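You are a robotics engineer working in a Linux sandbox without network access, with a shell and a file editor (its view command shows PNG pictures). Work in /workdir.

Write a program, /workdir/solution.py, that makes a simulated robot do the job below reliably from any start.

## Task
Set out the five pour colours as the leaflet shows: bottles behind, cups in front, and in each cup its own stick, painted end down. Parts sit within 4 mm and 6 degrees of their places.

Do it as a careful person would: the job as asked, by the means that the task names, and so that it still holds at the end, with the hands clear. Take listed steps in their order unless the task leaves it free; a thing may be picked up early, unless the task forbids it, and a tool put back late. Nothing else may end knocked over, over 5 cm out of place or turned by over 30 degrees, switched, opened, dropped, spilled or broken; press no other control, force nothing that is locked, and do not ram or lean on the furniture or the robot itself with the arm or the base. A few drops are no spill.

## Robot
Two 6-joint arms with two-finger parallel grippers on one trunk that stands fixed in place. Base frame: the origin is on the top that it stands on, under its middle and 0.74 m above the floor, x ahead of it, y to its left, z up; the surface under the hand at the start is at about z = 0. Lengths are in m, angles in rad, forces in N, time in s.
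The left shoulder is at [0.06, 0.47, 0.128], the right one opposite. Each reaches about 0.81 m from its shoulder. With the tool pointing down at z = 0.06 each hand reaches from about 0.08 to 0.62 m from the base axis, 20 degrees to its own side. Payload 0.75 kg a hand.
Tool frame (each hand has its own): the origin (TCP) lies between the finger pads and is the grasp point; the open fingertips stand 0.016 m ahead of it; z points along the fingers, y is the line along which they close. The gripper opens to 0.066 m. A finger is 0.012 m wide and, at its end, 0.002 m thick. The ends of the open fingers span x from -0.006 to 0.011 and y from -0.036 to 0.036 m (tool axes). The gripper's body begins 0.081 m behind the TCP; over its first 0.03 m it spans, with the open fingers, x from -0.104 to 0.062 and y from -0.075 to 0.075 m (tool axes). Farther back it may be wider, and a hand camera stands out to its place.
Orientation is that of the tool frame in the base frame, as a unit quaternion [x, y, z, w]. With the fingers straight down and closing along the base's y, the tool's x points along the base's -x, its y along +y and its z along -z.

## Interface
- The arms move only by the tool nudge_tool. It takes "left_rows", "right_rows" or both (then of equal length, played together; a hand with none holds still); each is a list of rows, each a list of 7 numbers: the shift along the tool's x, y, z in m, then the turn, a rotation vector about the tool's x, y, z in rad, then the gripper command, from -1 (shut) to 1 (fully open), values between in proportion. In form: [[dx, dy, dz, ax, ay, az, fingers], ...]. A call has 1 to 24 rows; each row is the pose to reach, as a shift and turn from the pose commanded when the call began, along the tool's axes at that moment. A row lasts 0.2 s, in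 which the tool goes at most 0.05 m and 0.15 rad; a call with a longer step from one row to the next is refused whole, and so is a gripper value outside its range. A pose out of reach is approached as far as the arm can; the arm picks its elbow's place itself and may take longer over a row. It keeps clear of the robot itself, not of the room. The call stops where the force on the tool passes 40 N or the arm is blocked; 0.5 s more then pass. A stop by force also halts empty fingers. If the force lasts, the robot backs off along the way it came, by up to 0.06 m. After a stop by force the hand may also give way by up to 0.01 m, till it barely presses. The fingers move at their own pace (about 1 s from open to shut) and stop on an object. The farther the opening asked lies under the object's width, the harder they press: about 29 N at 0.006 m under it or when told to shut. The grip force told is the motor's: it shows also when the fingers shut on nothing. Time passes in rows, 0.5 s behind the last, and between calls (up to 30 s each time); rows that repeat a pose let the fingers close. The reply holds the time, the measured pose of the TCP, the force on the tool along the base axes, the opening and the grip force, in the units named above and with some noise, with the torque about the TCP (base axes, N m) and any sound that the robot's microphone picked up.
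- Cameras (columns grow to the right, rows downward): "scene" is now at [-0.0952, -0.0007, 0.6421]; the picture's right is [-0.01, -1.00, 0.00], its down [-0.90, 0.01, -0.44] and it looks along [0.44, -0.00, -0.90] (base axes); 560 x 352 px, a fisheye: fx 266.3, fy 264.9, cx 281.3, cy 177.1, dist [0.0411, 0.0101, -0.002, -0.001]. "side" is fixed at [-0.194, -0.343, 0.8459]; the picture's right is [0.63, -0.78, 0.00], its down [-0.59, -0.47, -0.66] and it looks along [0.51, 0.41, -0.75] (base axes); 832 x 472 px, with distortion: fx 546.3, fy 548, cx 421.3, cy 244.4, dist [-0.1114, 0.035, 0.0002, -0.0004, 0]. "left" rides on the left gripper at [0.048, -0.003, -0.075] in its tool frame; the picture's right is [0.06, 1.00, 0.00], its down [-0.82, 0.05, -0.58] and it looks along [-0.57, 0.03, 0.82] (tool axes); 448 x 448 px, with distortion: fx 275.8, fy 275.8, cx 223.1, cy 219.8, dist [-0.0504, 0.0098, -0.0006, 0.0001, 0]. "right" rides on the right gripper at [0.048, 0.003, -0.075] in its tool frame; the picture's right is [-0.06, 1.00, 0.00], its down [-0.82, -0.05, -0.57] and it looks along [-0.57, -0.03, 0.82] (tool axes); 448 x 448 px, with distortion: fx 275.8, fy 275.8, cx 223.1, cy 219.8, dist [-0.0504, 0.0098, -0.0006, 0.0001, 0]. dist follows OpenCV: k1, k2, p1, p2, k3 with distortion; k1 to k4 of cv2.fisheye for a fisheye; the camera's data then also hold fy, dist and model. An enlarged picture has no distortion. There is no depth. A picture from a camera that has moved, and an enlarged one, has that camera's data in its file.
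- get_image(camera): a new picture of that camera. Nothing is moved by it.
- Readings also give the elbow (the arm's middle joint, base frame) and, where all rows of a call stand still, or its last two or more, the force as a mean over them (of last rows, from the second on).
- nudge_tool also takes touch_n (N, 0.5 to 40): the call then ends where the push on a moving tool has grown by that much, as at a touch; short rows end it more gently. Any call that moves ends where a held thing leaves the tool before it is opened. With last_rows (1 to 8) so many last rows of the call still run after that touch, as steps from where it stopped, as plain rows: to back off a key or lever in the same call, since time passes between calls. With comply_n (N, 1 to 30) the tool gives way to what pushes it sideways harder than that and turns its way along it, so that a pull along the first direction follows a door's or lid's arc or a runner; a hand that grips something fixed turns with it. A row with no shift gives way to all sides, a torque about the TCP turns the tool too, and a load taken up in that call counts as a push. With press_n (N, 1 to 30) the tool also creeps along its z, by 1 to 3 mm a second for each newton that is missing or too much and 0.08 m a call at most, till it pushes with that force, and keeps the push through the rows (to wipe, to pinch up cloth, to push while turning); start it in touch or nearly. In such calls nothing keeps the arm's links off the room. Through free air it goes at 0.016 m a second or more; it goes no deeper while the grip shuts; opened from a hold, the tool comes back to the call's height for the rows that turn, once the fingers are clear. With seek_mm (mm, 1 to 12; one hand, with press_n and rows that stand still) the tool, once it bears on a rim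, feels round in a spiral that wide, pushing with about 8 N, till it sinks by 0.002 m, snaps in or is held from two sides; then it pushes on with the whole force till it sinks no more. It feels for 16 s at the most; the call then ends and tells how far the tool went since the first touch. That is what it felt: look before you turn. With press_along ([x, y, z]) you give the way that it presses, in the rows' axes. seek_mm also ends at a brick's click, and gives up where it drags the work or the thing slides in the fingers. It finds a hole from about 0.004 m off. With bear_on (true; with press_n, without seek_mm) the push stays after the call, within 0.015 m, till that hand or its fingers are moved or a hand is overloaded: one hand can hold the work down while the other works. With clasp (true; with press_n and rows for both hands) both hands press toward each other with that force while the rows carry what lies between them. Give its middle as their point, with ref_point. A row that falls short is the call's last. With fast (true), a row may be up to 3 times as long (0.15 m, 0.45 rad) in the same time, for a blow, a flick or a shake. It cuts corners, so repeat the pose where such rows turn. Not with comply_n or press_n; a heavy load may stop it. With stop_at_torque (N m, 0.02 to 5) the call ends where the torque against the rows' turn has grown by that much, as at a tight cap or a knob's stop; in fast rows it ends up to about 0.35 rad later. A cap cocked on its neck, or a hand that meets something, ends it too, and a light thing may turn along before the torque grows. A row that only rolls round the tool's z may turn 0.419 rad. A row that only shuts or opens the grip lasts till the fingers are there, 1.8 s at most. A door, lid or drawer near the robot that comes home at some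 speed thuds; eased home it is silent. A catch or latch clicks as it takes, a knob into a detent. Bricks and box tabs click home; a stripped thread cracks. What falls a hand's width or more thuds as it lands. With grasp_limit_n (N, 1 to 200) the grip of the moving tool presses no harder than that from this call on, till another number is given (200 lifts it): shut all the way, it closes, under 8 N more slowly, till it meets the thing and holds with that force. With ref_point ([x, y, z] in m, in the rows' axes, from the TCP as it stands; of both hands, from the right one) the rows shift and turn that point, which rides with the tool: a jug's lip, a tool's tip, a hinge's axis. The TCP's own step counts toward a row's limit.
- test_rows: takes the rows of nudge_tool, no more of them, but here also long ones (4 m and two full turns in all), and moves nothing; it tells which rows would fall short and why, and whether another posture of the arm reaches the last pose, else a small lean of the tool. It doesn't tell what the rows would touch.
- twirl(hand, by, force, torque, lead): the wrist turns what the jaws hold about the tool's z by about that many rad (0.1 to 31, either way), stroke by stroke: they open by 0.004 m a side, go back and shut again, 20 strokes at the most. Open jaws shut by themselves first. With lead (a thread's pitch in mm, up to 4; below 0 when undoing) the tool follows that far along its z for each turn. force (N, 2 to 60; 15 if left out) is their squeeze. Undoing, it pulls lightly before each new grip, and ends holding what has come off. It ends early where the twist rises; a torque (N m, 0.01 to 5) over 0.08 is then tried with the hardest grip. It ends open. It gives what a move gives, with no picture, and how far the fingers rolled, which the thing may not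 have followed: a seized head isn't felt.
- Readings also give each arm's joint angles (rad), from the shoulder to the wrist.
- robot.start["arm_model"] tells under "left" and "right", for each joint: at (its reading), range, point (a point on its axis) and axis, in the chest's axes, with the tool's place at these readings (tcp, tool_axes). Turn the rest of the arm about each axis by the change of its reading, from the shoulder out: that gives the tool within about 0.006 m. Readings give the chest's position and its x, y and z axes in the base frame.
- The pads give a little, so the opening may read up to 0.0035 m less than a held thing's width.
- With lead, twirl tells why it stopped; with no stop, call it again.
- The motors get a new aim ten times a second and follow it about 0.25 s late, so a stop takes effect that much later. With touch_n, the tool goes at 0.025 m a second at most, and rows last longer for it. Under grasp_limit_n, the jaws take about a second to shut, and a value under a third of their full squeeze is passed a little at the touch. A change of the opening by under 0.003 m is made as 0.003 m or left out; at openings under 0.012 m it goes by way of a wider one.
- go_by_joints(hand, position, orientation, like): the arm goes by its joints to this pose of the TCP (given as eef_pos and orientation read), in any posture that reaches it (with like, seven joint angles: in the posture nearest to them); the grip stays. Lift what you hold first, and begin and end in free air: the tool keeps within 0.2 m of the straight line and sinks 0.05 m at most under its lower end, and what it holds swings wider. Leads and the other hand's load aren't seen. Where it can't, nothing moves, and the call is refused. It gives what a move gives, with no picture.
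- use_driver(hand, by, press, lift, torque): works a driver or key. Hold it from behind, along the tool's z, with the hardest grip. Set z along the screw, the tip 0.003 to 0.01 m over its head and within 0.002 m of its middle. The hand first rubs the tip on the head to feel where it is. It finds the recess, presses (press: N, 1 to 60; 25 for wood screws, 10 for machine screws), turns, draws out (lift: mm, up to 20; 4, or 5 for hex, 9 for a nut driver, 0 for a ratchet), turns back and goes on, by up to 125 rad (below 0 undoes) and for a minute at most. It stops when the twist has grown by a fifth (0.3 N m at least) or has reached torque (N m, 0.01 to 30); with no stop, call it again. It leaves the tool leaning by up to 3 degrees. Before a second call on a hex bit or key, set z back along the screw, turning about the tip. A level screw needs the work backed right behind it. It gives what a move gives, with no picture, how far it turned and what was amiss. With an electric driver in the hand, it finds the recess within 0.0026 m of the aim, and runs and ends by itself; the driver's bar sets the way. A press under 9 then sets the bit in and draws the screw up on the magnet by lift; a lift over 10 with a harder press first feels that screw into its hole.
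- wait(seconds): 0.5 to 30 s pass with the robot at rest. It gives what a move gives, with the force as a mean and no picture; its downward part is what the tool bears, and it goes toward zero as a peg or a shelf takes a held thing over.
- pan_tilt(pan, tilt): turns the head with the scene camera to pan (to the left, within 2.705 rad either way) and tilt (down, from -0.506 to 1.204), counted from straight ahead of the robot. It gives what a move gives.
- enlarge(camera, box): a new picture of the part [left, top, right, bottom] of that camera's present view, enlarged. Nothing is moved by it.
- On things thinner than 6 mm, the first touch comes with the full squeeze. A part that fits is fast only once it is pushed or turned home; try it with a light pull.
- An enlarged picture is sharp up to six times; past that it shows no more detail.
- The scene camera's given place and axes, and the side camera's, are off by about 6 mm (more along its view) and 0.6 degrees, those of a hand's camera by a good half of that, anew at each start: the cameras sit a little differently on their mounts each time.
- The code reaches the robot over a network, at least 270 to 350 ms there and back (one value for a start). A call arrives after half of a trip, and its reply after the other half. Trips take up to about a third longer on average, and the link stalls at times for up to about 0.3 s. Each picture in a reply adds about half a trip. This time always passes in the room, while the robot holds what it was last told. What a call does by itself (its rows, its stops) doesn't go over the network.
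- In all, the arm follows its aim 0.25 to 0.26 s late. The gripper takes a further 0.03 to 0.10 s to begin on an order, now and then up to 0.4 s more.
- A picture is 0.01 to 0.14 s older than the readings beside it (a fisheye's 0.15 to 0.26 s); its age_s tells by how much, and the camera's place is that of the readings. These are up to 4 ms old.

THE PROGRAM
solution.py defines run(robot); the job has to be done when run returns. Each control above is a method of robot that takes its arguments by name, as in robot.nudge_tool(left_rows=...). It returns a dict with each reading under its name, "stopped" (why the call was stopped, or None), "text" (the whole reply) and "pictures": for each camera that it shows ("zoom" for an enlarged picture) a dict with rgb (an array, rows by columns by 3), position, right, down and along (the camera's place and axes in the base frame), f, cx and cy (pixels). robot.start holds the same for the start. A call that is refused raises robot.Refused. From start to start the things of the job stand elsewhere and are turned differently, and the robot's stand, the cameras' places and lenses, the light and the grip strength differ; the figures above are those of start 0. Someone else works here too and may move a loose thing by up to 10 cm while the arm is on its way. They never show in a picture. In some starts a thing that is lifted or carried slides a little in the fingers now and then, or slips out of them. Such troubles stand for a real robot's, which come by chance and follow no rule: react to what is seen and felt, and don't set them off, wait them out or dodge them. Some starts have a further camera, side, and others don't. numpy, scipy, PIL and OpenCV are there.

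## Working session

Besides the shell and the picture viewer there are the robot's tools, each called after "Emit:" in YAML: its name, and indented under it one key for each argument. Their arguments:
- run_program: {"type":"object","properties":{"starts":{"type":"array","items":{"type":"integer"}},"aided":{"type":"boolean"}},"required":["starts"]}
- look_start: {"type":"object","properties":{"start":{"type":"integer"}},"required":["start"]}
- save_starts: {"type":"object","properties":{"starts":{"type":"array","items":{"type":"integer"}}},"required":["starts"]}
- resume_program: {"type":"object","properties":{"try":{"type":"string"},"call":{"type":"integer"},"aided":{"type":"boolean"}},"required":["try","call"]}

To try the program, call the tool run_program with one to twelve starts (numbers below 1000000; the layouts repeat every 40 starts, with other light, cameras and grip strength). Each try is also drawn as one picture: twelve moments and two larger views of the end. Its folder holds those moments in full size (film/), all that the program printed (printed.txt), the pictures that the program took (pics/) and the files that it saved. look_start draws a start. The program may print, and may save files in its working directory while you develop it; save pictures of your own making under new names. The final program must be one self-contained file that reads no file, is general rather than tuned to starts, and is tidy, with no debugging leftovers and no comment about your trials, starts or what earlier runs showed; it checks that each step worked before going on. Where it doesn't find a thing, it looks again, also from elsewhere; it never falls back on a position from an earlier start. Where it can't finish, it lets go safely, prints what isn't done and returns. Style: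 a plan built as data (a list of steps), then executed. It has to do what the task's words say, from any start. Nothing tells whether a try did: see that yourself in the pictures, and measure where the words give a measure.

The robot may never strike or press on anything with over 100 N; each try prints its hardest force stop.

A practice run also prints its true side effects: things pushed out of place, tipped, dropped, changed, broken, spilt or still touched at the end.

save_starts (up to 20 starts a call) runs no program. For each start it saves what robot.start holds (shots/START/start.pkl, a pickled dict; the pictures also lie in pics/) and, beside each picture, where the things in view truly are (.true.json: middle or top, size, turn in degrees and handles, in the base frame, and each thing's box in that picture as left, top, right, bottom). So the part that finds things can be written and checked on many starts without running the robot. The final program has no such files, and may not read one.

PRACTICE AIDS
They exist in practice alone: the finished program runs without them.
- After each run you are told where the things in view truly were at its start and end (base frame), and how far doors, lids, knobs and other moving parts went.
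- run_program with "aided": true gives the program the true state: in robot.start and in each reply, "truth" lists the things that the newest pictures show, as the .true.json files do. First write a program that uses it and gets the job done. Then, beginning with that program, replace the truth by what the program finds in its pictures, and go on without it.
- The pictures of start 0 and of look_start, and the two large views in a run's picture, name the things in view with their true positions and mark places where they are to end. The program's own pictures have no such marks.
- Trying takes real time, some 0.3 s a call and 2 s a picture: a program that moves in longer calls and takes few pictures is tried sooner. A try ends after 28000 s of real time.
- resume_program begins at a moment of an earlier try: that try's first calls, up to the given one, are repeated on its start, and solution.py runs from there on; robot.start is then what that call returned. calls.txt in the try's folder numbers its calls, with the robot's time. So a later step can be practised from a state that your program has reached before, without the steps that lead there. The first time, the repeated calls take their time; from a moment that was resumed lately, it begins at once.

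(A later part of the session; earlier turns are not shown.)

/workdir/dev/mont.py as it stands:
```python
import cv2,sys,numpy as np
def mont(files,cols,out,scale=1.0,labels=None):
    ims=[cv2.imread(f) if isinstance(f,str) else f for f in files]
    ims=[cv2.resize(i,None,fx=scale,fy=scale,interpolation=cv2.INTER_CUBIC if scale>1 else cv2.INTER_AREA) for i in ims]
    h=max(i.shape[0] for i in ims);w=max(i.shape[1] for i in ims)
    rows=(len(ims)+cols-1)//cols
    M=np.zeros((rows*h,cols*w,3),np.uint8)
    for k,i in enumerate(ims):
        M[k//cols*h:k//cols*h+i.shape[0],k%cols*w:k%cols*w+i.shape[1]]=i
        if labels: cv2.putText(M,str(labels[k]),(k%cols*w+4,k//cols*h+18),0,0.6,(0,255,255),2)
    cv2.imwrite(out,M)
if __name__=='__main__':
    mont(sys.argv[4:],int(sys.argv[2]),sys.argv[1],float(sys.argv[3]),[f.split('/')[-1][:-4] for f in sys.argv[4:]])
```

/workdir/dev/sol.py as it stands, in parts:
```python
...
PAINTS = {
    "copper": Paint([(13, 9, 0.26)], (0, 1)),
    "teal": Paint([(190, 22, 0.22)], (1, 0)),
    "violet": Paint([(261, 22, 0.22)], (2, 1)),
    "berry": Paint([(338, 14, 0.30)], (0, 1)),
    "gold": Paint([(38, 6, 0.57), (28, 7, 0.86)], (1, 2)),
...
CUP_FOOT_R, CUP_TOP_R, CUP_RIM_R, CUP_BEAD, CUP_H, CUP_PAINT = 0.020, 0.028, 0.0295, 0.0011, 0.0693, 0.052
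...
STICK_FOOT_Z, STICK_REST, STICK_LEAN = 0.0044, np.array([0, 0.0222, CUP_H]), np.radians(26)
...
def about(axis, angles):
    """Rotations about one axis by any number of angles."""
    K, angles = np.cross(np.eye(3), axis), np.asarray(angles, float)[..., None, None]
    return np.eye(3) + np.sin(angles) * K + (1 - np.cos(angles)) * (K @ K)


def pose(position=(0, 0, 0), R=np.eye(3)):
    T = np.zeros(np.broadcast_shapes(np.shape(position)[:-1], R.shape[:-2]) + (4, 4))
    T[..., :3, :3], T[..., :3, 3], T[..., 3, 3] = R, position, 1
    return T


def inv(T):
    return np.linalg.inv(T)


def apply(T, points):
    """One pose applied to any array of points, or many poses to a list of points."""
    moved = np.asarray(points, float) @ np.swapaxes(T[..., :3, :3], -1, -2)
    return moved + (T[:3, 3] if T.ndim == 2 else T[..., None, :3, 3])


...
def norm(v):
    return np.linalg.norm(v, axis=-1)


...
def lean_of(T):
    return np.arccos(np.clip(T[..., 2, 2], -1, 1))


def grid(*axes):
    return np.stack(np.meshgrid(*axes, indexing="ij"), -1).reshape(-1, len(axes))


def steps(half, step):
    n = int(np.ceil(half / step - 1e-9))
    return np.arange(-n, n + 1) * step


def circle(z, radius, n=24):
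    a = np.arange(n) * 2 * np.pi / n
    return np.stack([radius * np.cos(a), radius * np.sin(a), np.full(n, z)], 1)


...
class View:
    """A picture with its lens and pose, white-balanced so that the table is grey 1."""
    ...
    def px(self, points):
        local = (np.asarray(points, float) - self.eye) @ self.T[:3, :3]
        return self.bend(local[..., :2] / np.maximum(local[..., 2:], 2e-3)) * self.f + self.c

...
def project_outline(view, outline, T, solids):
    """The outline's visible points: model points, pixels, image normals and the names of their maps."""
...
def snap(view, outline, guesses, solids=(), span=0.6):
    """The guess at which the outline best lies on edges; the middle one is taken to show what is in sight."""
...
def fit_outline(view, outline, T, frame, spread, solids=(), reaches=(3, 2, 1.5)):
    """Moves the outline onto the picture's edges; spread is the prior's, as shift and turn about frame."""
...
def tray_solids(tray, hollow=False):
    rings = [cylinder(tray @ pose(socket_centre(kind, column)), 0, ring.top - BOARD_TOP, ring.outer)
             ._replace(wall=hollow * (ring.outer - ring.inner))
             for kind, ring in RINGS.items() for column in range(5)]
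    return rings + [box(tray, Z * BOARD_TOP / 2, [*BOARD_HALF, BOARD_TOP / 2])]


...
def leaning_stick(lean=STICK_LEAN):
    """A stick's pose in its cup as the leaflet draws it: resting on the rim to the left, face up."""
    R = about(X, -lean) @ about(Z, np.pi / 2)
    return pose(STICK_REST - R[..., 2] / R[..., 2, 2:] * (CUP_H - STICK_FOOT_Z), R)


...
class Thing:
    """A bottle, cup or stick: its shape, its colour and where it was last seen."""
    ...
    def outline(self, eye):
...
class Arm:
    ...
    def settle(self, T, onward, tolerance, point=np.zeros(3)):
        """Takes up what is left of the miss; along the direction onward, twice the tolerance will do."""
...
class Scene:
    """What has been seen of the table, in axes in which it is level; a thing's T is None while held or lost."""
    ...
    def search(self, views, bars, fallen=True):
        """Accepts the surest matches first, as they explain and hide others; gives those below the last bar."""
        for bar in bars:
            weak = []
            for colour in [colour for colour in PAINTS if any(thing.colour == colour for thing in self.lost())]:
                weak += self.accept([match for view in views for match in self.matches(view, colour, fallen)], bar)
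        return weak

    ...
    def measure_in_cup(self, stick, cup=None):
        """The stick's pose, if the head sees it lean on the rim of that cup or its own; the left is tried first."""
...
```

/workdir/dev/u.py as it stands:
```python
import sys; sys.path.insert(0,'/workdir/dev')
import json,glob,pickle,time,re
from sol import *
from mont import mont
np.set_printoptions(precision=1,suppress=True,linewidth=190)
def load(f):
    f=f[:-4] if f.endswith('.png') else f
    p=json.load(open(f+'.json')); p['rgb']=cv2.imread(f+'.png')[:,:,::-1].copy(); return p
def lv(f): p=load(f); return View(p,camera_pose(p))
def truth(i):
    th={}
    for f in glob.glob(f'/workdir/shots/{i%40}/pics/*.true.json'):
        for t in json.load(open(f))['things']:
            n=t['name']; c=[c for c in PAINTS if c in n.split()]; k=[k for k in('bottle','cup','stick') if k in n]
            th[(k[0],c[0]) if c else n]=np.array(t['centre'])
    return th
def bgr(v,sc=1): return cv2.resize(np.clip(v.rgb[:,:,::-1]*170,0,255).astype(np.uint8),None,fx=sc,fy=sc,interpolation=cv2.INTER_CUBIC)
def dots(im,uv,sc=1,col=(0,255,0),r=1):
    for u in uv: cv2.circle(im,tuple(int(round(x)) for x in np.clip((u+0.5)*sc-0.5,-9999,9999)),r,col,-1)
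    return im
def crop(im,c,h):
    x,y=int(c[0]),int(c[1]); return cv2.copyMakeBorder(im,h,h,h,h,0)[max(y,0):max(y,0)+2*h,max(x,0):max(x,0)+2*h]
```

View /workdir/dev/m.png

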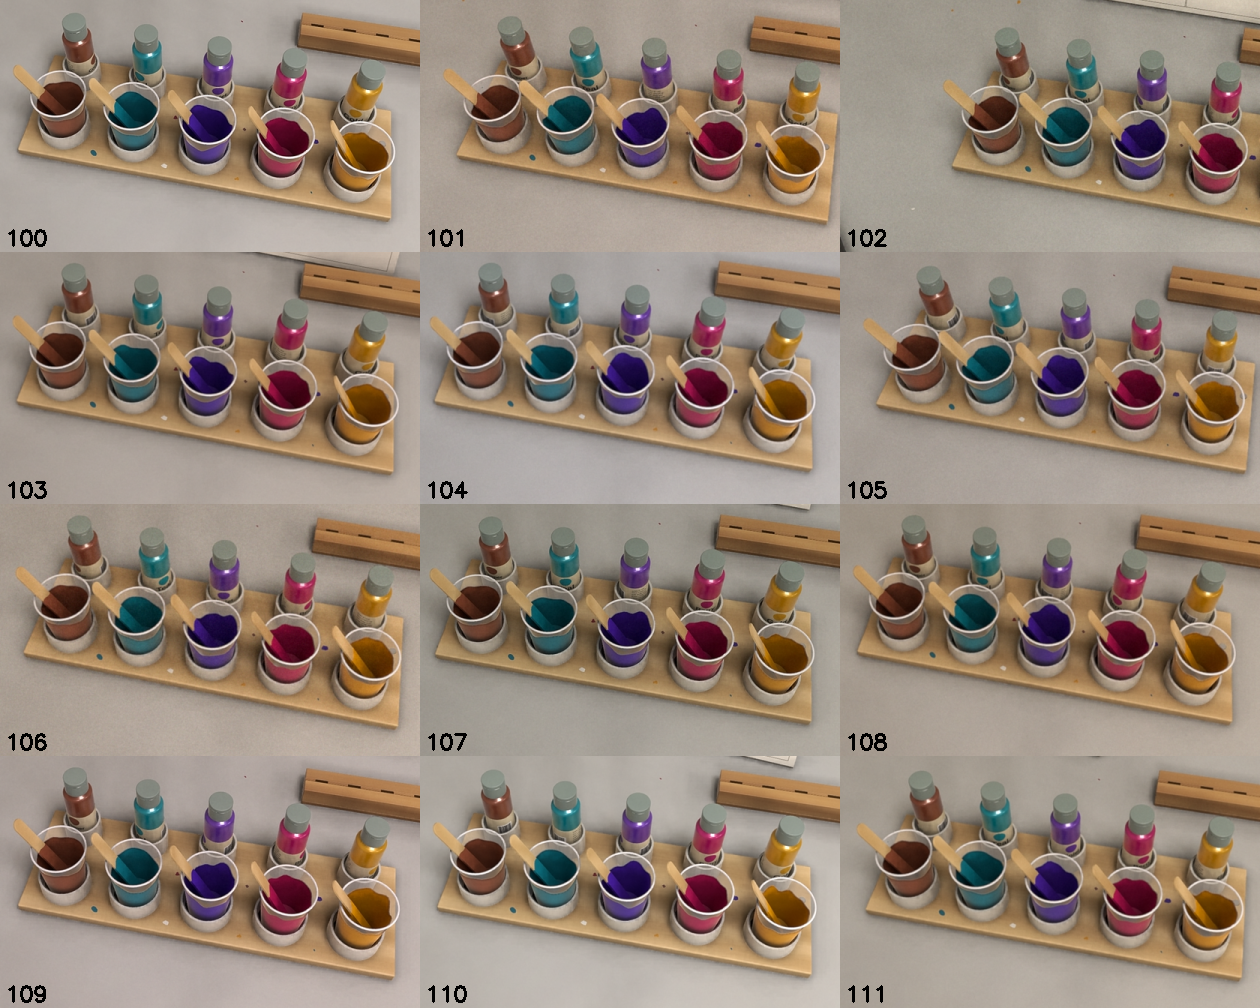

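View /workdir/dev/m2.png

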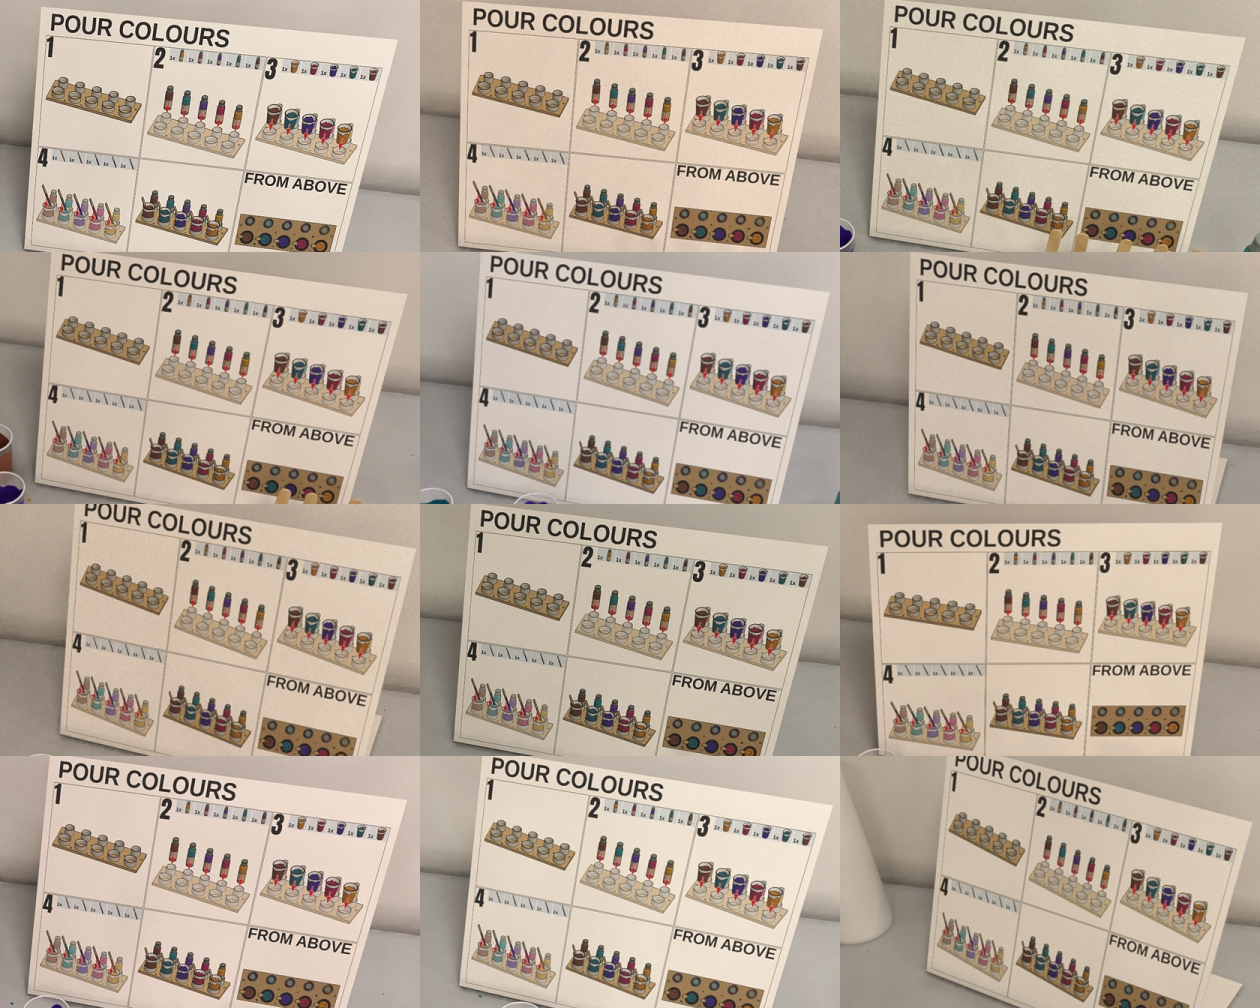

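```bash
cd /workdir; ls -ld --time-style=full-iso runs/027_start* | awk '{print $7,$9}'; ls -l --time-style=full-iso solution.py | awk '{print $7}'; cat dev/ic.py | head -50; sed -n 80,140p dev/dbg.py; ls runs | tail -40 | tr '\n' ' '
```

```text
09:29:59.032087705 runs/027_start100
09:29:55.020087558 runs/027_start101
09:29:45.264087202 runs/027_start102
09:29:53.636087508 runs/027_start103
09:29:42.084495352 runs/027_start104
09:29:51.288087422 runs/027_start105
09:28:47.664085097 runs/027_start106
09:30:02.448087830 runs/027_start107
09:29:59.372087717 runs/027_start108
09:29:46.920087262 runs/027_start109
09:30:07.656088020 runs/027_start110
09:30:09.736088096 runs/027_start111
09:12:06.368527578
# offline test of measure_in_cup: ic.py runs...
from u import *
import sol
class H:
    def zoom(s,*a): return s.v
_f=sol.fit_outline; F=[]
def f(*a,**k):
    r=_f(*a,**k); F.append(r); return r
sol.fit_outline=f
E=[];ims=[]
import os
K=float(os.environ.get('K',1))
def small(p):
    n=int(560*K); k=n/560; p=dict(p); p['rgb']=cv2.resize(np.asarray(p['rgb']),(n,n),interpolation=cv2.INTER_AREA); p['f']*=k
    if 'fy' in p: p['fy']*=k
    p['cx']=(p['cx']+.5)*k-.5; p['cy']=(p['cy']+.5)*k-.5; return p

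for d in sys.argv[1:]:
    R={e['picture'].get('call'):e for e in pickle.load(open(f'/workdir/runs/{d}/rec.pkl','rb')) if e['kind']=='zoom'}
    for l in open(f'/workdir/runs/{d}/log.txt'):
        if 'INCUP' not in l: continue
        call=int(l.split('/')[0]); c=l.split()[3]; e=R[call]; h=H(); h.v=View(small(e['picture']),e['T'],e['white']); sc=Scene(h); sc.tray=e['tray']
        for k,T in e['things'].items(): sc.things[k].T=T
        t=e['truth'].get(('stick',c)); F.clear(); T=sc.measure_in_cup(sc.things['stick',c])
        if T is None: print(d,call,c,'None',t['centre'],t['tilt'],max(x.share for x in F[1:])); continue
        err=(apply(T,Z*.057)-apply(e['C'],t['centre']))*1e3+[1.2,0,0]; dl=np.degrees(lean_of(T))-t['tilt']; hd=np.degrees(np.arctan2(-T[0,2],T[1,2]))
        E.append([*err,dl,F[-1].share,len(F)])
        if abs(err).max()>3 or abs(dl)>4 or len(F)>2 or F[-1].share<.75: print(d,call,c,err,'tilt %.1f/%d heading %.0f yaw %d share %.2f n %d'%(np.degrees(lean_of(T)),t['tilt'],hd,t['yaw'],max(x.share for x in F[1:]),len(F)),t['call']==call)
E=np.array(E); np.set_printoptions(precision=2); print(len(E),E.mean(0),E.std(0),E.min(0),E.max(0))
wrap_method(Head, 'zoom', after=lambda r, s, *a: keep('zoom', r, arms=[dict(T=x.T, q=x.q, load=x.load and (x.load.kind, x.load.colour), hold=x.hold, width=x.width) for x in DEV['job'].arms]))
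wrap_method(Job, '__init__', before=lambda s, r: DEV.update(job=s))
wrap_method(Job, 'travel', after=lambda r, s, arm, T, *a: say('   travel', arm.side, arm.T[:3, 3] * 1e3, 'miss', offset(arm.T, T) * 1e3))
wrap_method(Job, 'carry_out', lambda s, st: s.is_done(st) or say('STEP', st, 'real %.0f' % (time.time() - DEV['t0'])))
wrap_method(Job, 'pick', lambda s, t, c: say(' PICK', c.arm.side, t, 'tilt %.0f cost %.1f' % (np.degrees(np.arctan2(-c.grasp[2, 0], -c.grasp[2, 2])), c.cost), t.T[:3, 3] * 1e3, versus(t, t.T)))
wrap_method(Job, 'place', lambda s, arm, g, *a: say(' PLACE', arm.side, arm.load, g.T[:3, 3] * 1e3))
for _n in ('make_room', 'put_aside', 'secure', 'drag'): wrap_method(Job, _n, lambda s, a, _n=_n: say(' ' + _n.upper(), getattr(a, 'load', a)))
wrap_method(Job, 'hand_over', lambda s, arm, *a: say(' HANDOVER', arm.side))
def _hb(s, arm, *a): DEV['hold'] = arm.hold
wrap_method(Job, 'look_at_load', _hb, lambda r, s, arm, *a: say('   hold', r, offset(DEV['hold'], arm.hold) * 1e3))
wrap_method(Scene, 'survey', after=lambda r, s: [say(s.order, s.tray[:3, 3] * 1e3)] + [say('  ', t, versus(t, t.T) if t.T is not None else None) for t in s.things.values()])
wrap_method(Scene, 'review', after=lambda r, s, *a: r and say('  REVIEW', [(str(t), versus(t, t.T)) for t in r]))
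wrap_method(Job, 'locate', before=lambda s: DEV.update(lost=s.scene.lost()), after=lambda r, s: say('  LOCATE', [(str(t), None if t.T is None else (t.T[:3, 3] * 1e3, versus(t, t.T))) for t in DEV['lost']]))
wrap_method(Job, 'recover', after=lambda r, s: say('  RECOVERED', [str(a.load) for a in s.arms]))
_tinit = Trouble.__init__
def tinit(s, *a):
    _tinit(s, *a); say('TROUBLE', *a)
Trouble.__init__ = tinit
_run = run
def _shut(s, arm):
    for i in range(2):
        arm.set_fingers(0, grasp_limit_n=20); arm.set_fingers(FULL_OPEN if i else 0.026)
if os.path.exists('/workdir/dev/shut.txt'): wrap_method(Job, 'calibrate', _shut)
def run(robot):
    try: _run(Spy(robot))
    except Exception:
        say(traceback.format_exc()); print(traceback.format_exc()[-500:])
    say('END real %.0f' % (time.time() - DEV['t0'])); print('calls', DEV['calls'], 'real %.0f' % (time.time() - DEV['t0']))
    pickle.dump(REC, open('rec.pkl', 'wb'))
# ---- state snapshots for resume_program: /workdir/dev/resume.txt names a state file
def _dump(s, st):
    d = dict(arms=[{k: ([tuple(x) for x in v] if k == 'sightings' else v) for k, v in vars(a).items() if k not in ('robot', 'load', 'how')} for a in s.arms],
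             scene={k: v for k, v in vars(s.scene).items() if k not in ('head', 'things')}, things={k: t.T for k, t in s.scene.things.items()},
             mount=s.head.mount, first=DEV.get('first'), truth=DEV['truth'], calls=DEV['calls'])
    os.makedirs('states', exist_ok=True); pickle.dump(d, open('states/%03d_%s_%s.pkl' % (DEV['calls'], st.kind, st.colour), 'wb'))
wrap_method(Job, 'carry_out', _dump)
_prepare = Job.prepare
def prepare(s):
    f = '/workdir/dev/resume.txt'
    if DEV['clock'] < 1 or not os.path.exists(f): return _prepare(s)
    d = pickle.load(open(open(f).read().strip(), 'rb'))
    for a, x in zip(s.arms, d['arms']): vars(a).update(x, anchored=False, mishaps=[]); a.note(s.robot.start); a.sightings = [Sighting(*y) for y in a.sightings]
    vars(s.scene).update(d['scene']); s.head.mount = d['mount']; DEV['calls'] = d['calls']
    if d['first']: DEV['first'] = d['first']; DEV['truth'] = d['truth']
    for k, T in d['things'].items(): s.scene.things[k].T = T
    s.head.look()
    return True
Job.prepare = prepare
022_start24 022_start25 022_start26 022_start27 022_start28 022_start29 022_start5 023_start30 023_start31 023_start32 023_start33 023_start34 023_start35 023_start36 023_start37 024_start38 024_start39 024_start40 024_start43 024_start46 024_start48 025_start46 025_start50 025_start51 025_start52 025_start53 025_start54 026_start53 027_start100 027_start101 027_start102 027_start103 027_start104 027_start105 027_start106 027_start107 027_start108 027_start109 027_start110 027_start111 
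```

```bash
cd /workdir; grep -n "INCUP" runs/022_start2[5-7]/log.txt | cut -c1-170 | head -34; python3 - <<'EOF'
import json,glob
f=sorted(glob.glob('/workdir/shots/0/pics/*scene*.true.json'))[0]
d=json.load(open(f)); t=d['things'] if isinstance(d,dict) and 'things' in d else d
print(type(d), list(d)[:8] if isinstance(d,dict) else '')
for x in t:
    if 'teal' in x['name']: print(x)
EOF
```

```text
runs/022_start25/log.txt:561:359/805s    INCUP the teal stick None [ -0.8 -12.6   4.4] err [-0.1 -0.1  0.6] tilt 28.5/27 3.0
runs/022_start25/log.txt:610:396/894s    INCUP the violet stick None [ -1.6 -13.3   3.7] err [-1.2 -0.9 -1. ] tilt 27.9/26 3.0
runs/022_start25/log.txt:659:432/982s    INCUP the copper stick None [ -1.9 -13.6   4.1] err [-0.8 -0.4 -0.6] tilt 28.7/26 3.0
runs/022_start25/log.txt:693:460/1045s    INCUP the gold stick None [  1.4 -12.5   4.7] err [0.1 0.5 0.1] tilt 27.8/29 1.0
runs/022_start25/log.txt:727:489/1111s    INCUP the berry stick None [ 2.9 -8.7  4.5] err [0.1 1.5 1.9] tilt 25.2/27 2.0
runs/022_start25/log.txt:730:491/1111s    INCUP the copper stick None [ -2.  -13.7   4. ] err [-0.8 -0.4 -0.7] tilt 28.8/26 3.0
runs/022_start25/log.txt:733:492/1111s    INCUP the teal stick None [ -0.8 -12.4   4.4] err [0.1 0.2 0.5] tilt 28.7/27 3.0
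runs/022_start25/log.txt:736:493/1111s    INCUP the violet stick None [ -1.8 -13.2   3.6] err [-1.3 -0.9 -1. ] tilt 27.9/26 3.0
runs/022_start25/log.txt:739:494/1111s    INCUP the berry stick None [ 3.2 -8.8  4.5] err [0.3 1.5 1.9] tilt 25.2/27 2.0
runs/022_start25/log.txt:742:495/1111s    INCUP the gold stick None [  3.5 -10.7   4.8] err [0.8 1.4 0.7] tilt 26.9/29 1.0
runs/022_start26/log.txt:537:346/756s    INCUP the teal stick None [ 1.9 -9.9  4.3] err [1.  1.7 1.5] tilt 26.6/27 3.0
runs/022_start26/log.txt:586:384/844s    INCUP the violet stick None [ 2.6 -9.6  4. ] err [0.5 0.1 1.1] tilt 25.3/26 0.0
runs/022_start26/log.txt:635:421/931s    INCUP the copper stick None [ -2.5 -16.    4.9] err [-0.4 -1.8 -0.7] tilt 30.4/25 4.0
runs/022_start26/log.txt:669:448/988s    INCUP the gold stick None [ 1.8 -8.4  4.3] err [ 0.6 -0.6 -1. ] tilt 24.4/25 177.0
runs/022_start26/log.txt:703:475/1050s    INCUP the berry stick None [  5.4 -10.3   4.9] err [0.8 0.4 2.9] tilt 26.2/27 -1.0
runs/022_start26/log.txt:706:477/1050s    INCUP the copper stick None [ -2.4 -16.    5. ] err [-0.3 -1.8 -0.6] tilt 30.4/25 4.0
runs/022_start26/log.txt:709:478/1050s    INCUP the teal stick None [  0.9 -11.1   4.3] err [0.8 1.4 1.1] tilt 27.6/27 3.0
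runs/022_start26/log.txt:712:479/1050s    INCUP the violet stick None [ 2.5 -9.6  3.9] err [0.4 0.  1. ] tilt 25.3/26 0.0
runs/022_start26/log.txt:715:480/1050s    INCUP the berry stick None [  5.3 -10.3   4.8] err [0.6 0.4 2.8] tilt 26.2/27 -1.0
runs/022_start26/log.txt:718:481/1050s    INCUP the gold stick None [ 1.8 -8.3  4.4] err [ 0.6 -0.5 -1. ] tilt 24.5/25 177.0
runs/022_start27/log.txt:524:342/756s    INCUP the teal stick None [ -2.  -11.5   3.6] err [-0.5  0.2 -0.7] tilt 26.6/26 4.0
runs/022_start27/log.txt:573:381/848s    INCUP the violet stick None [ 1.  -9.5  4.4] err [-0.1  1.1  0.5] tilt 25.3/26 -179.0
runs/022_start27/log.txt:622:418/934s    INCUP the copper stick None [ -3.9 -15.8   4.5] err [-1.2 -1.2 -0.8] tilt 30.2/26 -180.0
runs/022_start27/log.txt:656:442/985s    INCUP the gold stick None [ 3.1 -9.   4. ] err [ 0.2  1.2 -0.4] tilt 25.6/26 -176.0
runs/022_start27/log.txt:705:481/1078s    INCUP the berry stick None [  1.5 -10.8   4.7] err [-1.1  1.5  1.2] tilt 26.4/27 7.0
runs/022_start27/log.txt:708:483/1078s    INCUP the copper stick None [ -3.9 -15.9   4.4] err [-1.1 -1.2 -1.1] tilt 30.3/26 -180.0
runs/022_start27/log.txt:711:484/1078s    INCUP the teal stick None [ -2.1 -11.5   3.5] err [-0.5  0.1 -0.8] tilt 26.6/26 4.0
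runs/022_start27/log.txt:714:485/1078s    INCUP the violet stick None [ 1.  -9.5  4.4] err [-0.1  1.1  0.5] tilt 25.3/26 -179.0
runs/022_start27/log.txt:717:486/1078s    INCUP the berry stick None [  1.5 -10.7   4.7] err [-1.1  1.5  1.2] tilt 26.4/27 7.0
runs/022_start27/log.txt:720:487/1078s    INCUP the gold stick None [ 1.7 -9.5  4.3] err [-0.4  1.  -0.3] tilt 25.8/26 -176.0
<class 'dict'> ['time_s', 'things']
{'name': 'sealed teal bottle', 'centre': [0.524, -0.19, 0.052], 'size': [0.033, 0.033, 0.104], 'yaw': 28.0, 'tilt': 0, 'foot_top_z': [0.0, 0.104], 'box': [328, 66, 344, 95]}
{'name': 'teal class cup', 'centre': [0.432, 0.546, 0.035], 'size': [0.056, 0.056, 0.07], 'yaw': -37.0, 'tilt': 0, 'foot_top_z': [0.0, 0.07], 'box': [101, 99, 125, 126]}
{'name': 'teal tipped stick', 'centre': [0.455, 0.037, 0.063], 'size': [0.014, 0.002, 0.114], 'yaw': -90.0, 'tilt': 3, 'foot_top_z': [0.006, 0.12], 'box': [261, 79, 267, 101]}
```

```bash
cd /workdir/dev; cp -r src src_027; cp ../solution.py solution_027.py
cat > yw.py <<'EOF'
from u import *
import sol,glob,os
class H:
    def zoom(s,*a): return s.v
rows=[]
for d in sorted(glob.glob('/workdir/runs/02[2345]_*')):
    if not os.path.exists(d+'/rec.pkl'): continue
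    R={e['picture'].get('call'):e for e in pickle.load(open(d+'/rec.pkl','rb')) if e['kind']=='zoom'}
    seen=set()
    for l in open(d+'/log.txt'):
        if 'INCUP' not in l or '(old' in l: continue
        call=int(l.split('/')[0]); c=l.split()[3]
        if call not in R or l.split()[5]!='None': continue
        e=R[call]; t=e['truth'].get(('stick',c))
        if t is None or t['call']!=call or not 20<t['tilt']<34: continue
        key=(c,tuple(t['centre']),t['yaw'])
        if key in seen: continue
        seen.add(key)
        rows.append(dict(d=os.path.basename(d),call=call,c=c,picture=e['picture'],T=e['T'],white=e['white'],tray=e['tray'],things=e['things'],t=t,cup=e['truth'][('cup',c)],C=e['C']))
pickle.dump(rows,open('yw.pkl','wb')); print(len(rows))
EOF
python3 yw.py; cat > yw2.py <<'EOF'
from u import *
import sol
class H:
    def zoom(s,*a): return s.v
E=[]
for r in pickle.load(open('yw.pkl','rb')):
    h=H(); h.v=View(r['picture'],r['T'],r['white']); sc=Scene(h); sc.tray=r['tray']
    for k,T in r['things'].items(): sc.things[k].T=T
    T=sc.measure_in_cup(sc.things['stick',r['c']])
    if T is None: continue
    yaw=(r['t']['yaw']+90)%180-90
    L=inv(pose(sc.things['cup',r['c']].T[:3,3],sc.tray[:3,:3]))@T
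    p=L[:3,3]+L[:3,2]*(CUP_H-L[2,3])/L[2,2]
    az=np.degrees(np.arctan2(-p[0],p[1])); hd=np.degrees(np.arctan2(-L[0,2],L[1,2])); w=(np.degrees(np.arctan2(L[1,1],L[0,1]))+90)%180-90
    tc=(np.array(r['t']['centre'])-r['cup']['centre'])*1e3
    if abs(yaw)<25: E.append([list(PAINTS).index(r['c']),yaw,az,hd,w,norm(p[:2])*1e3,tc[0],tc[1],r['t']['tilt'],np.degrees(lean_of(T))])
E=np.array(E); np.set_printoptions(precision=1,suppress=True,linewidth=160)
for i,c in enumerate(PAINTS):
    e=E[E[:,0]==i]; print(c,len(e),'yaw',e[:,1].mean().round(1),e[:,1].std().round(1),'| az-yaw',(e[:,2]-e[:,1]).mean().round(1),(e[:,2]-e[:,1]).std().round(1),'| hd-yaw',(e[:,3]-e[:,1]).mean().round(1),(e[:,3]-e[:,1]).std().round(1),'| w-yaw',(e[:,4]-e[:,1]).mean().round(1),(e[:,4]-e[:,1]).std().round(1),'| r',e[:,5].mean().round(1),e[:,5].std().round(1),'tilt',e[:,8].mean().round(1),(e[:,9]-e[:,8]).mean().round(1),(e[:,9]-e[:,8]).std().round(1))
print(np.polyfit(E[:,1],E[:,6],1)); print(E[abs(E[:,1])>6])
EOF
python3 yw2.py
```

```text
129
copper 24 yaw 1.2 1.8 | az-yaw -1.4 1.2 | hd-yaw -3.4 2.3 | w-yaw 0.9 1.2 | r 21.7 0.3 tilt 26.5 2.6 1.6
teal 26 yaw 2.6 1.9 | az-yaw -2.5 1.8 | hd-yaw -1.0 4.0 | w-yaw 1.7 1.3 | r 22.1 0.6 tilt 27.0 0.0 1.9
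violet 25 yaw 2.3 1.4 | az-yaw -1.7 1.1 | hd-yaw 0.1 4.9 | w-yaw 3.1 2.3 | r 21.4 0.3 tilt 27.3 -0.1 1.9
berry 27 yaw 2.7 2.5 | az-yaw -0.8 1.2 | hd-yaw 4.5 2.5 | w-yaw 3.0 2.2 | r 21.3 0.3 tilt 26.9 -1.0 0.7
gold 27 yaw 2.9 3.6 | az-yaw 0.1 1.2 | hd-yaw 3.8 3.3 | w-yaw 2.1 2.0 | r 21.6 0.7 tilt 27.8 -1.0 0.7
[-0.3  0.1]
[[ 4.   8.   6.8  4.9  7.  22.7 -2.  15.  27.  27.3]
 [ 1.   7.   5.   5.   8.2 21.7 -3.  15.  27.  24.8]
 [ 3.   7.   7.9  8.   7.7 21.2 -2.  15.  27.  26.4]
 [ 4.   7.   4.1 10.9  7.8 22.1 -2.  16.  26.  24.9]
 [ 4.   9.   7.3 11.6  9.5 22.8 -2.  15.  26.  25.9]
 [ 3.   9.   8.4 10.1  9.6 21.3 -3.  15.  27.  25.3]
 [ 4.  10.   9.  11.4 10.  22.4 -3.  14.  28.  27.3]
 [ 4.   9.   9.2  7.7  8.9 22.1 -3.  15.  27.  26.8]]
```

```bash
cd /workdir; awk '/STEP.*stick.*berry/{f=1} f{print} /INCUP the berry/{if(f)exit}' runs/022_start27/log.txt | cut -c1-210 | tail -28; cd dev; python3 - <<'EOF'
import pickle,numpy as np
R=pickle.load(open('yw.pkl','rb'))
y=np.array([((r['t']['yaw']+90)%180-90,r['cup']['yaw']) for r in R]); y=y[abs(y[:,0])<25]
for N in (6,8,10,12,14,16,18,20,24):
    a=np.radians(y[:,1])*N; A=np.c_[np.cos(a),np.sin(a),np.ones(len(a))]; c=np.linalg.lstsq(A,y[:,0],rcond=None)[0]
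    b=np.radians(y[:,0]-y[:,1])*N
    print(N,np.hypot(*c[:2]).round(2),(y[:,0]-A@c).std().round(2),'conc',abs(np.exp(1j*b).mean()).round(2))
print(y[:,0].std())
EOF
```

```text
460/1030s       glide r [-0.8  0.6  0.3  0.8  2.7  2.3] F [ 3.8  7.6 -3.8] w 29.7
463/1041s    travel right [ 251.5 -516.9  280.9] miss [-1.5 -0.1 -0.9  2.1  2.2 -1.9]
464/1041s    fit stick_berry 49 1.00 moved [ 0.2  0.3 -0.1  0.1  2.7 10.4] err [ 0.  -0.2  2.2] tilt 0.5/1
464/1041s    fit stick_berry 48 0.98 moved [-0.2  0.2  0.4  0.1  2.9 11.4] err [ 0.4 -0.1  1.2] tilt 0.4/1
464/1041s    hold True [  1.9  -0.2  -0.3  -3.    1.3 -10.2]
464/1041s  PLACE left the berry stick [254.7 -40.3  17.9]
466/1048s    travel left [255.3  20.7 201.6] miss [ 0.2 -0.7  0.7 -3.6 -1.3 -3.8]
468/1048s    fit stick_berry 47 0.96 moved [ -1.7   0.2   1.2  -0.4  18.2 -24.8] err [-0.  -0.2  1.8] tilt 25.7/25
468/1048s    fit stick_berry 44 0.92 moved [ -0.5  -0.3   1.   -7.1   3.1 -14.1] err [0.2 0.1 2. ] tilt 26.1/25
468/1048s    hold True [ 0.4 -0.3 -1.9  5.7 27.1 13.4]
468/1048s    fit tray_outline 109 0.77 moved [  2.1   0.3  -0.3   2.2 -11.7  -3. ] 
468/1048s    learn left True [-0.5 -0.1  0.2 -1.8  1.1 -1. ] [-6, 2, 0, -3, 2, 7, 1, -2, -6, -33, -21, -64, 1, 0, -1, 2, 3, 0]
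469/1052s       glide l [ 1.3  1.3  1.1  0.6 -2.9 -0.6] F [-0.6 -0.8  1.7] w 0.8
471/1052s    fit stick_berry 43 0.96 moved [ -0.7  -0.    1.   -9.8  10.6 -15.8] err [0.  0.3 2.9] tilt 26.6/25
471/1052s    fit stick_berry 44 0.98 moved [ -1.6   0.3   1.1  -2.8  21.6 -22.6] err [-0.2 -0.2  2.3] tilt 26.2/25
471/1052s    hold True [-0.3 -0.1 -1.2 12.9 16.5  3.3]
471/1052s    fit tray_outline 100 0.74 moved [ 1.6  0.3  0.   1.8 -1.4 -6.1] 
471/1052s    learn left True [ 0.1  0.1  0.1  0.7 -0.4  0.4] [-7, 2, 0, -3, 2, 8, 2, -2, -6, -33, -20, -63, 1, 0, -1, 1, 3, 0]
472/1055s       settle l [ 1.5  0.8  0.1  2.6 -1.8 -4. ] F [-0.9  7.1 -2.3] w 0.8
473/1057s       glide l [ 0.8  0.5  0.1  3.  -5.2 -1.8] F [-0.2 -0.7  3.3] w 0.8
474/1060s       glide l [ 1.5 -0.3 -1.6  6.5 -3.9 -5.7] F [-0.2  0.   4.7] w 0.8
475/1061s       settle l [ 0.7  0.2 -1.7  3.5  3.8  2.5] F [-1.4  5.3  3.1] w 0.8
476/1063s    fingers left 29.7 0.2 [-1.4  5.9 -0.7]
477/1066s       glide l [ 0.6  1.2 -0.6  1.8 -2.1 -0.6] F [ 2.9 -8.  -0.7] w 29.7
480/1078s    travel left [249.8 518.1 280.4] miss [ 0.2 -1.1 -0.4  2.5  5.2  1.7]
481/1078s    fit cup_berry 93 0.91 moved [-0.4 -1.5  2.8  0.   0.  -0. ] err [-1.3  0.5  3.2] tilt 0.4/0
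481/1078s    fit stick_berry 44 0.85 moved [  0.5  -2.2   0.3 -16.4  -4.5  15. ] err [-1.5  0.   4. ] tilt 26.4/27
481/1078s    INCUP the berry stick None [  1.5 -10.8   4.7] err [-1.1  1.5  1.2] tilt 26.4/27 7.0
6 0.08 2.48 conc 0.06
8 0.23 2.48 conc 0.04
10 0.91 2.41 conc 0.06
12 0.46 2.46 conc 0.03
14 0.99 2.37 conc 0.16
16 0.84 2.41 conc 0.26
18 0.7 2.44 conc 0.12
20 0.75 2.42 conc 0.05
24 0.12 2.48 conc 0.1
2.482968849347998
```

```bash
cd /workdir/dev; cat > yw3.py <<'EOF'
import re,glob,numpy as np,sys
def vec(s): return np.array(s.replace('[','').replace(']','').split(),float)
rows=[]
C=['copper','teal','violet','berry','gold']
for f in sorted(sum([glob.glob(f'/workdir/runs/{a}_*/log.txt') for a in sys.argv[1:]],[])):
    cup={}; st=None; settle=None; placing=None
    for l in open(f):
        m=re.search(r'fit (cup|stick)_(\w+) \d+ \S+ moved \[.*?\] err (\[.*?\])',l)
        if m and '(old' not in l:
            if m[1]=='cup' and placing=='cup': cup[m[2]]=vec(m[3])
            if m[1]=='stick' and placing=='stick' and settle is None: st=vec(m[3])
        m=re.search(r'PLACE (\w+) the (\w+) (\w+)',l)
        if m: placing=m[3]; side=m[1]; settle=None
        if 'STEP' in l: placing=None
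        m=re.search(r'settle \w (\[.*?\])',l)
        if m and placing=='stick': settle=vec(m[1])
        m=re.search(r'INCUP the (\w+) stick None \[.* (\S+)$',l.strip())
        if m and placing=='stick' and m[1] in cup and settle is not None:
            y=(float(m[2])+90)%180-90; placing=None
            if abs(y)<25 and abs(st[0])<5: rows.append([C.index(m[1]),side=='right',y,st[0],cup[m[1]][0],settle[0],settle[5],settle[4],settle[1],settle[2],st[1],st[2],cup[m[1]][1]])
R=np.array(rows); np.set_printoptions(precision=2,suppress=True,linewidth=160)
print('     yaw stx cupx missx missrz missry missy missz sty stz cupy')
for i,c in enumerate(C):
    for s in (0,1):
        e=R[(R[:,0]==i)&(R[:,1]==s)]
        if len(e): print(c,s,len(e),e[:,2:].mean(0),'\n    sd',e[:,2:].std(0))
A=np.c_[R[:,3:8],np.ones(len(R))]; c=np.linalg.lstsq(A,R[:,2],rcond=None)[0]; print(c,(R[:,2]-A@c).std(),R[:,2].std())
EOF
python3 yw3.py 022 023 024 025
```

```text
     yaw stx cupx missx missrz missry missy missz sty stz cupy
copper 0 24 [ 1.17  0.41 -0.42 -0.12 -1.35  0.7  -0.21 -0.34 -0.1   0.23  0.55] 
    sd [1.84 0.47 0.4  0.41 3.61 2.92 0.5  0.67 0.33 0.82 0.31]
copper 1 1 [ 1.   0.9  0.   1.2 -4.6  0.8 -1.4 -0.2 -0.5 -2.1  0.6] 
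    sd [0. 0. 0. 0. 0. 0. 0. 0. 0. 0. 0.]
teal 0 24 [ 2.88  0.55 -0.34  0.03 -0.54 -0.57  0.22 -0.2  -0.95  0.6   0.55] 
    sd [1.72 0.68 0.42 0.55 3.45 3.06 0.47 0.71 4.46 3.8  0.35]
teal 1 1 [-1.   1.6  0.2  0.  -0.3  4.  -0.2  0.1 -0.4 -2.4  0.7] 
    sd [0. 0. 0. 0. 0. 0. 0. 0. 0. 0. 0.]
violet 0 22 [ 2.32  0.38 -0.3  -0.15 -1.25 -0.22  0.13 -0.25 -0.13  0.4   0.55] 
    sd [1.49 0.58 0.32 0.44 4.11 3.29 0.38 0.75 0.42 1.24 0.51]
violet 1 3 [ 2.    0.5  -0.6   0.6   0.83  0.77 -0.1  -0.23 -0.2  -1.37  0.7 ] 
    sd [0.82 0.24 0.14 0.54 4.28 2.55 0.62 1.27 0.22 0.46 0.33]
berry 0 23 [ 2.65  0.65 -0.33 -0.3   0.72  1.49  0.21 -0.59 -0.11  0.14  0.63] 
    sd [2.58 1.42 0.36 0.47 4.02 3.39 0.48 0.88 1.24 3.5  0.4 ]
berry 1 2 [ 1.5   0.6  -0.45 -0.25 -4.5   3.   -0.8   0.15 -0.15 -0.35  0.6 ] 
    sd [0.5  0.1  0.55 0.05 1.4  2.5  0.3  0.05 0.25 0.05 0.4 ]
gold 0 6 [ 2.    1.28  0.37 -0.02 -0.9  -0.98  0.62 -0.27  0.22  0.55 -0.03] 
    sd [2.   1.13 0.43 0.39 2.12 3.14 0.24 0.45 0.68 1.99 0.43]
gold 1 13 [ 4.38  1.55  0.35  0.05 -1.47 -0.1  -0.15 -0.04 -0.46 -1.28  0.02] 
    sd [4.16 0.61 0.8  0.55 2.29 2.21 0.51 0.72 2.62 5.41 0.54]
[ 0.7  -1.13  1.4   0.05 -0.05  1.84] 2.158287792048423 2.454328245755647
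```

```bash
cd /workdir/dev; cat > yw4.py <<'EOF'
from u import *
import sol
R=pickle.load(open('yw.pkl','rb'))
def az_of(L):
    p=L[:3,3]+L[:3,2]*(CUP_H-L[2,3])/L[2,2]
    return np.degrees(np.arctan2(-p[0],p[1]))
def bare(stick):
    def o(eye): return [e for i,e in enumerate(stick.outline(eye)) if i in (1,3,4)]
    return o
E=[];ims=[]
for r in R:
    yaw=(r['t']['yaw']+90)%180-90
    if abs(yaw)>25: continue
    view=View(r['picture'],r['T'],r['white']); tray=r['tray']
    cup=Thing('cup',r['c']); cup.T=r['things']['cup',r['c']]; stick=Thing('stick',r['c'])
    rim = fit_outline(view, cup.outline, cup.T, cup.T, [0.002] * 3 + [0.001] * 3, tray_solids(tray))
    rim2 = fit_outline(view, lambda eye: cup.outline(eye)[:2], cup.T, cup.T, [0.002] * 3 + [0.001] * 3, tray_solids(tray))
    out=[list(PAINTS).index(r['c']),yaw]
    for rm in rim,rim2:
        foot, solids = pose(rm.T[:3, 3], tray[:3, :3]), cup.solids()[:1]
        heading, aside, lean = grid(steps(0.18, 0.03), steps(0.06, 0.03), STICK_LEAN + 0.03 + steps(0.06, 0.02)).T
        guesses = pose(R=about(Z, heading)) @ pose(STICK_REST, about(Y, aside)) @ pose(-STICK_REST) @ leaning_stick(lean)
        T = snap(view, stick.outline, foot @ guesses, solids, 1)
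        f0 = fit_outline(view, stick.outline, T, T, [0.002] * 3 + [0.02, 0.02, 0.1], solids)
        rest=T@pose(Z*0.0722)
        f1 = fit_outline(view, stick.outline, T, rest, [0.0002,0.003,0.0007,0.04, 0.03, 0.03], solids)
        f2 = fit_outline(view, bare(stick), T, rest, [0.0002,0.003,0.0007,0.04, 0.03, 0.03], solids)
        out+=[az_of(inv(foot)@x)-yaw for x in (T,f0.T,f1.T,f2.T)]
    E.append(out)
    if len(ims)<15:
        k=5; c=view.px(apply(foot,[0,0.012,0.065])).astype(int); h=52
        im=cv2.resize(np.asarray(r['picture']['rgb'])[c[1]-h:c[1]+h,c[0]-h:c[0]+h,::-1],None,fx=2.5,fy=2.5,interpolation=cv2.INTER_CUBIC).copy()
        for o,TT,col in ((stick.outline,f1.T,(0,255,0)),(cup.outline,rim.T,(0,0,255))):
            for u in project_outline(view,o,TT,solids if col[1] else [])[1]: cv2.circle(im,tuple(np.round(((u-c+h+.5)*2.5-.5)*16).astype(int).tolist()),8,col,-1,shift=4)
        ims.append(im)
E=np.array(E); np.set_printoptions(precision=1,suppress=True,linewidth=160)
for i,c in enumerate(PAINTS):
    e=E[E[:,0]==i]; print(c,e[:,2:].mean(0),e[:,2:].std(0))
print(E[:,2:].mean(0),E[:,2:].std(0))
cv2.imwrite('m.png',np.vstack([np.hstack(ims[k:k+5]) for k in (0,5,10)]))
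EOF
python3 yw4.py
```

```text
copper [-1.9 -1.4 -2.1 -2.4 -1.9 -1.3 -2.  -2.3] [1.3 1.2 1.1 1.2 1.3 1.3 1.2 1.3]
teal [-2.2 -2.5 -2.6 -3.  -2.2 -2.5 -2.6 -2.9] [1.6 1.8 1.3 1.5 1.6 1.8 1.4 1.6]
violet [-1.7 -1.7 -3.2 -2.9 -1.7 -1.6 -3.1 -2.8] [1.1 1.1 1.3 1.3 1.2 1.1 1.3 1.3]
berry [-0.9 -0.8 -2.9 -2.3 -0.9 -0.9 -2.8 -2.2] [1.1 1.2 1.3 1.5 1.2 1.1 1.3 1.5]
gold [-0.4  0.1 -1.4 -0.5 -0.2  0.1 -1.3 -0.3] [1.6 1.2 2.  1.8 1.5 1.1 2.  1.8]
[-1.4 -1.2 -2.4 -2.2 -1.3 -1.2 -2.4 -2.1] [1.5 1.6 1.6 1.8 1.5 1.6 1.6 1.8]
```

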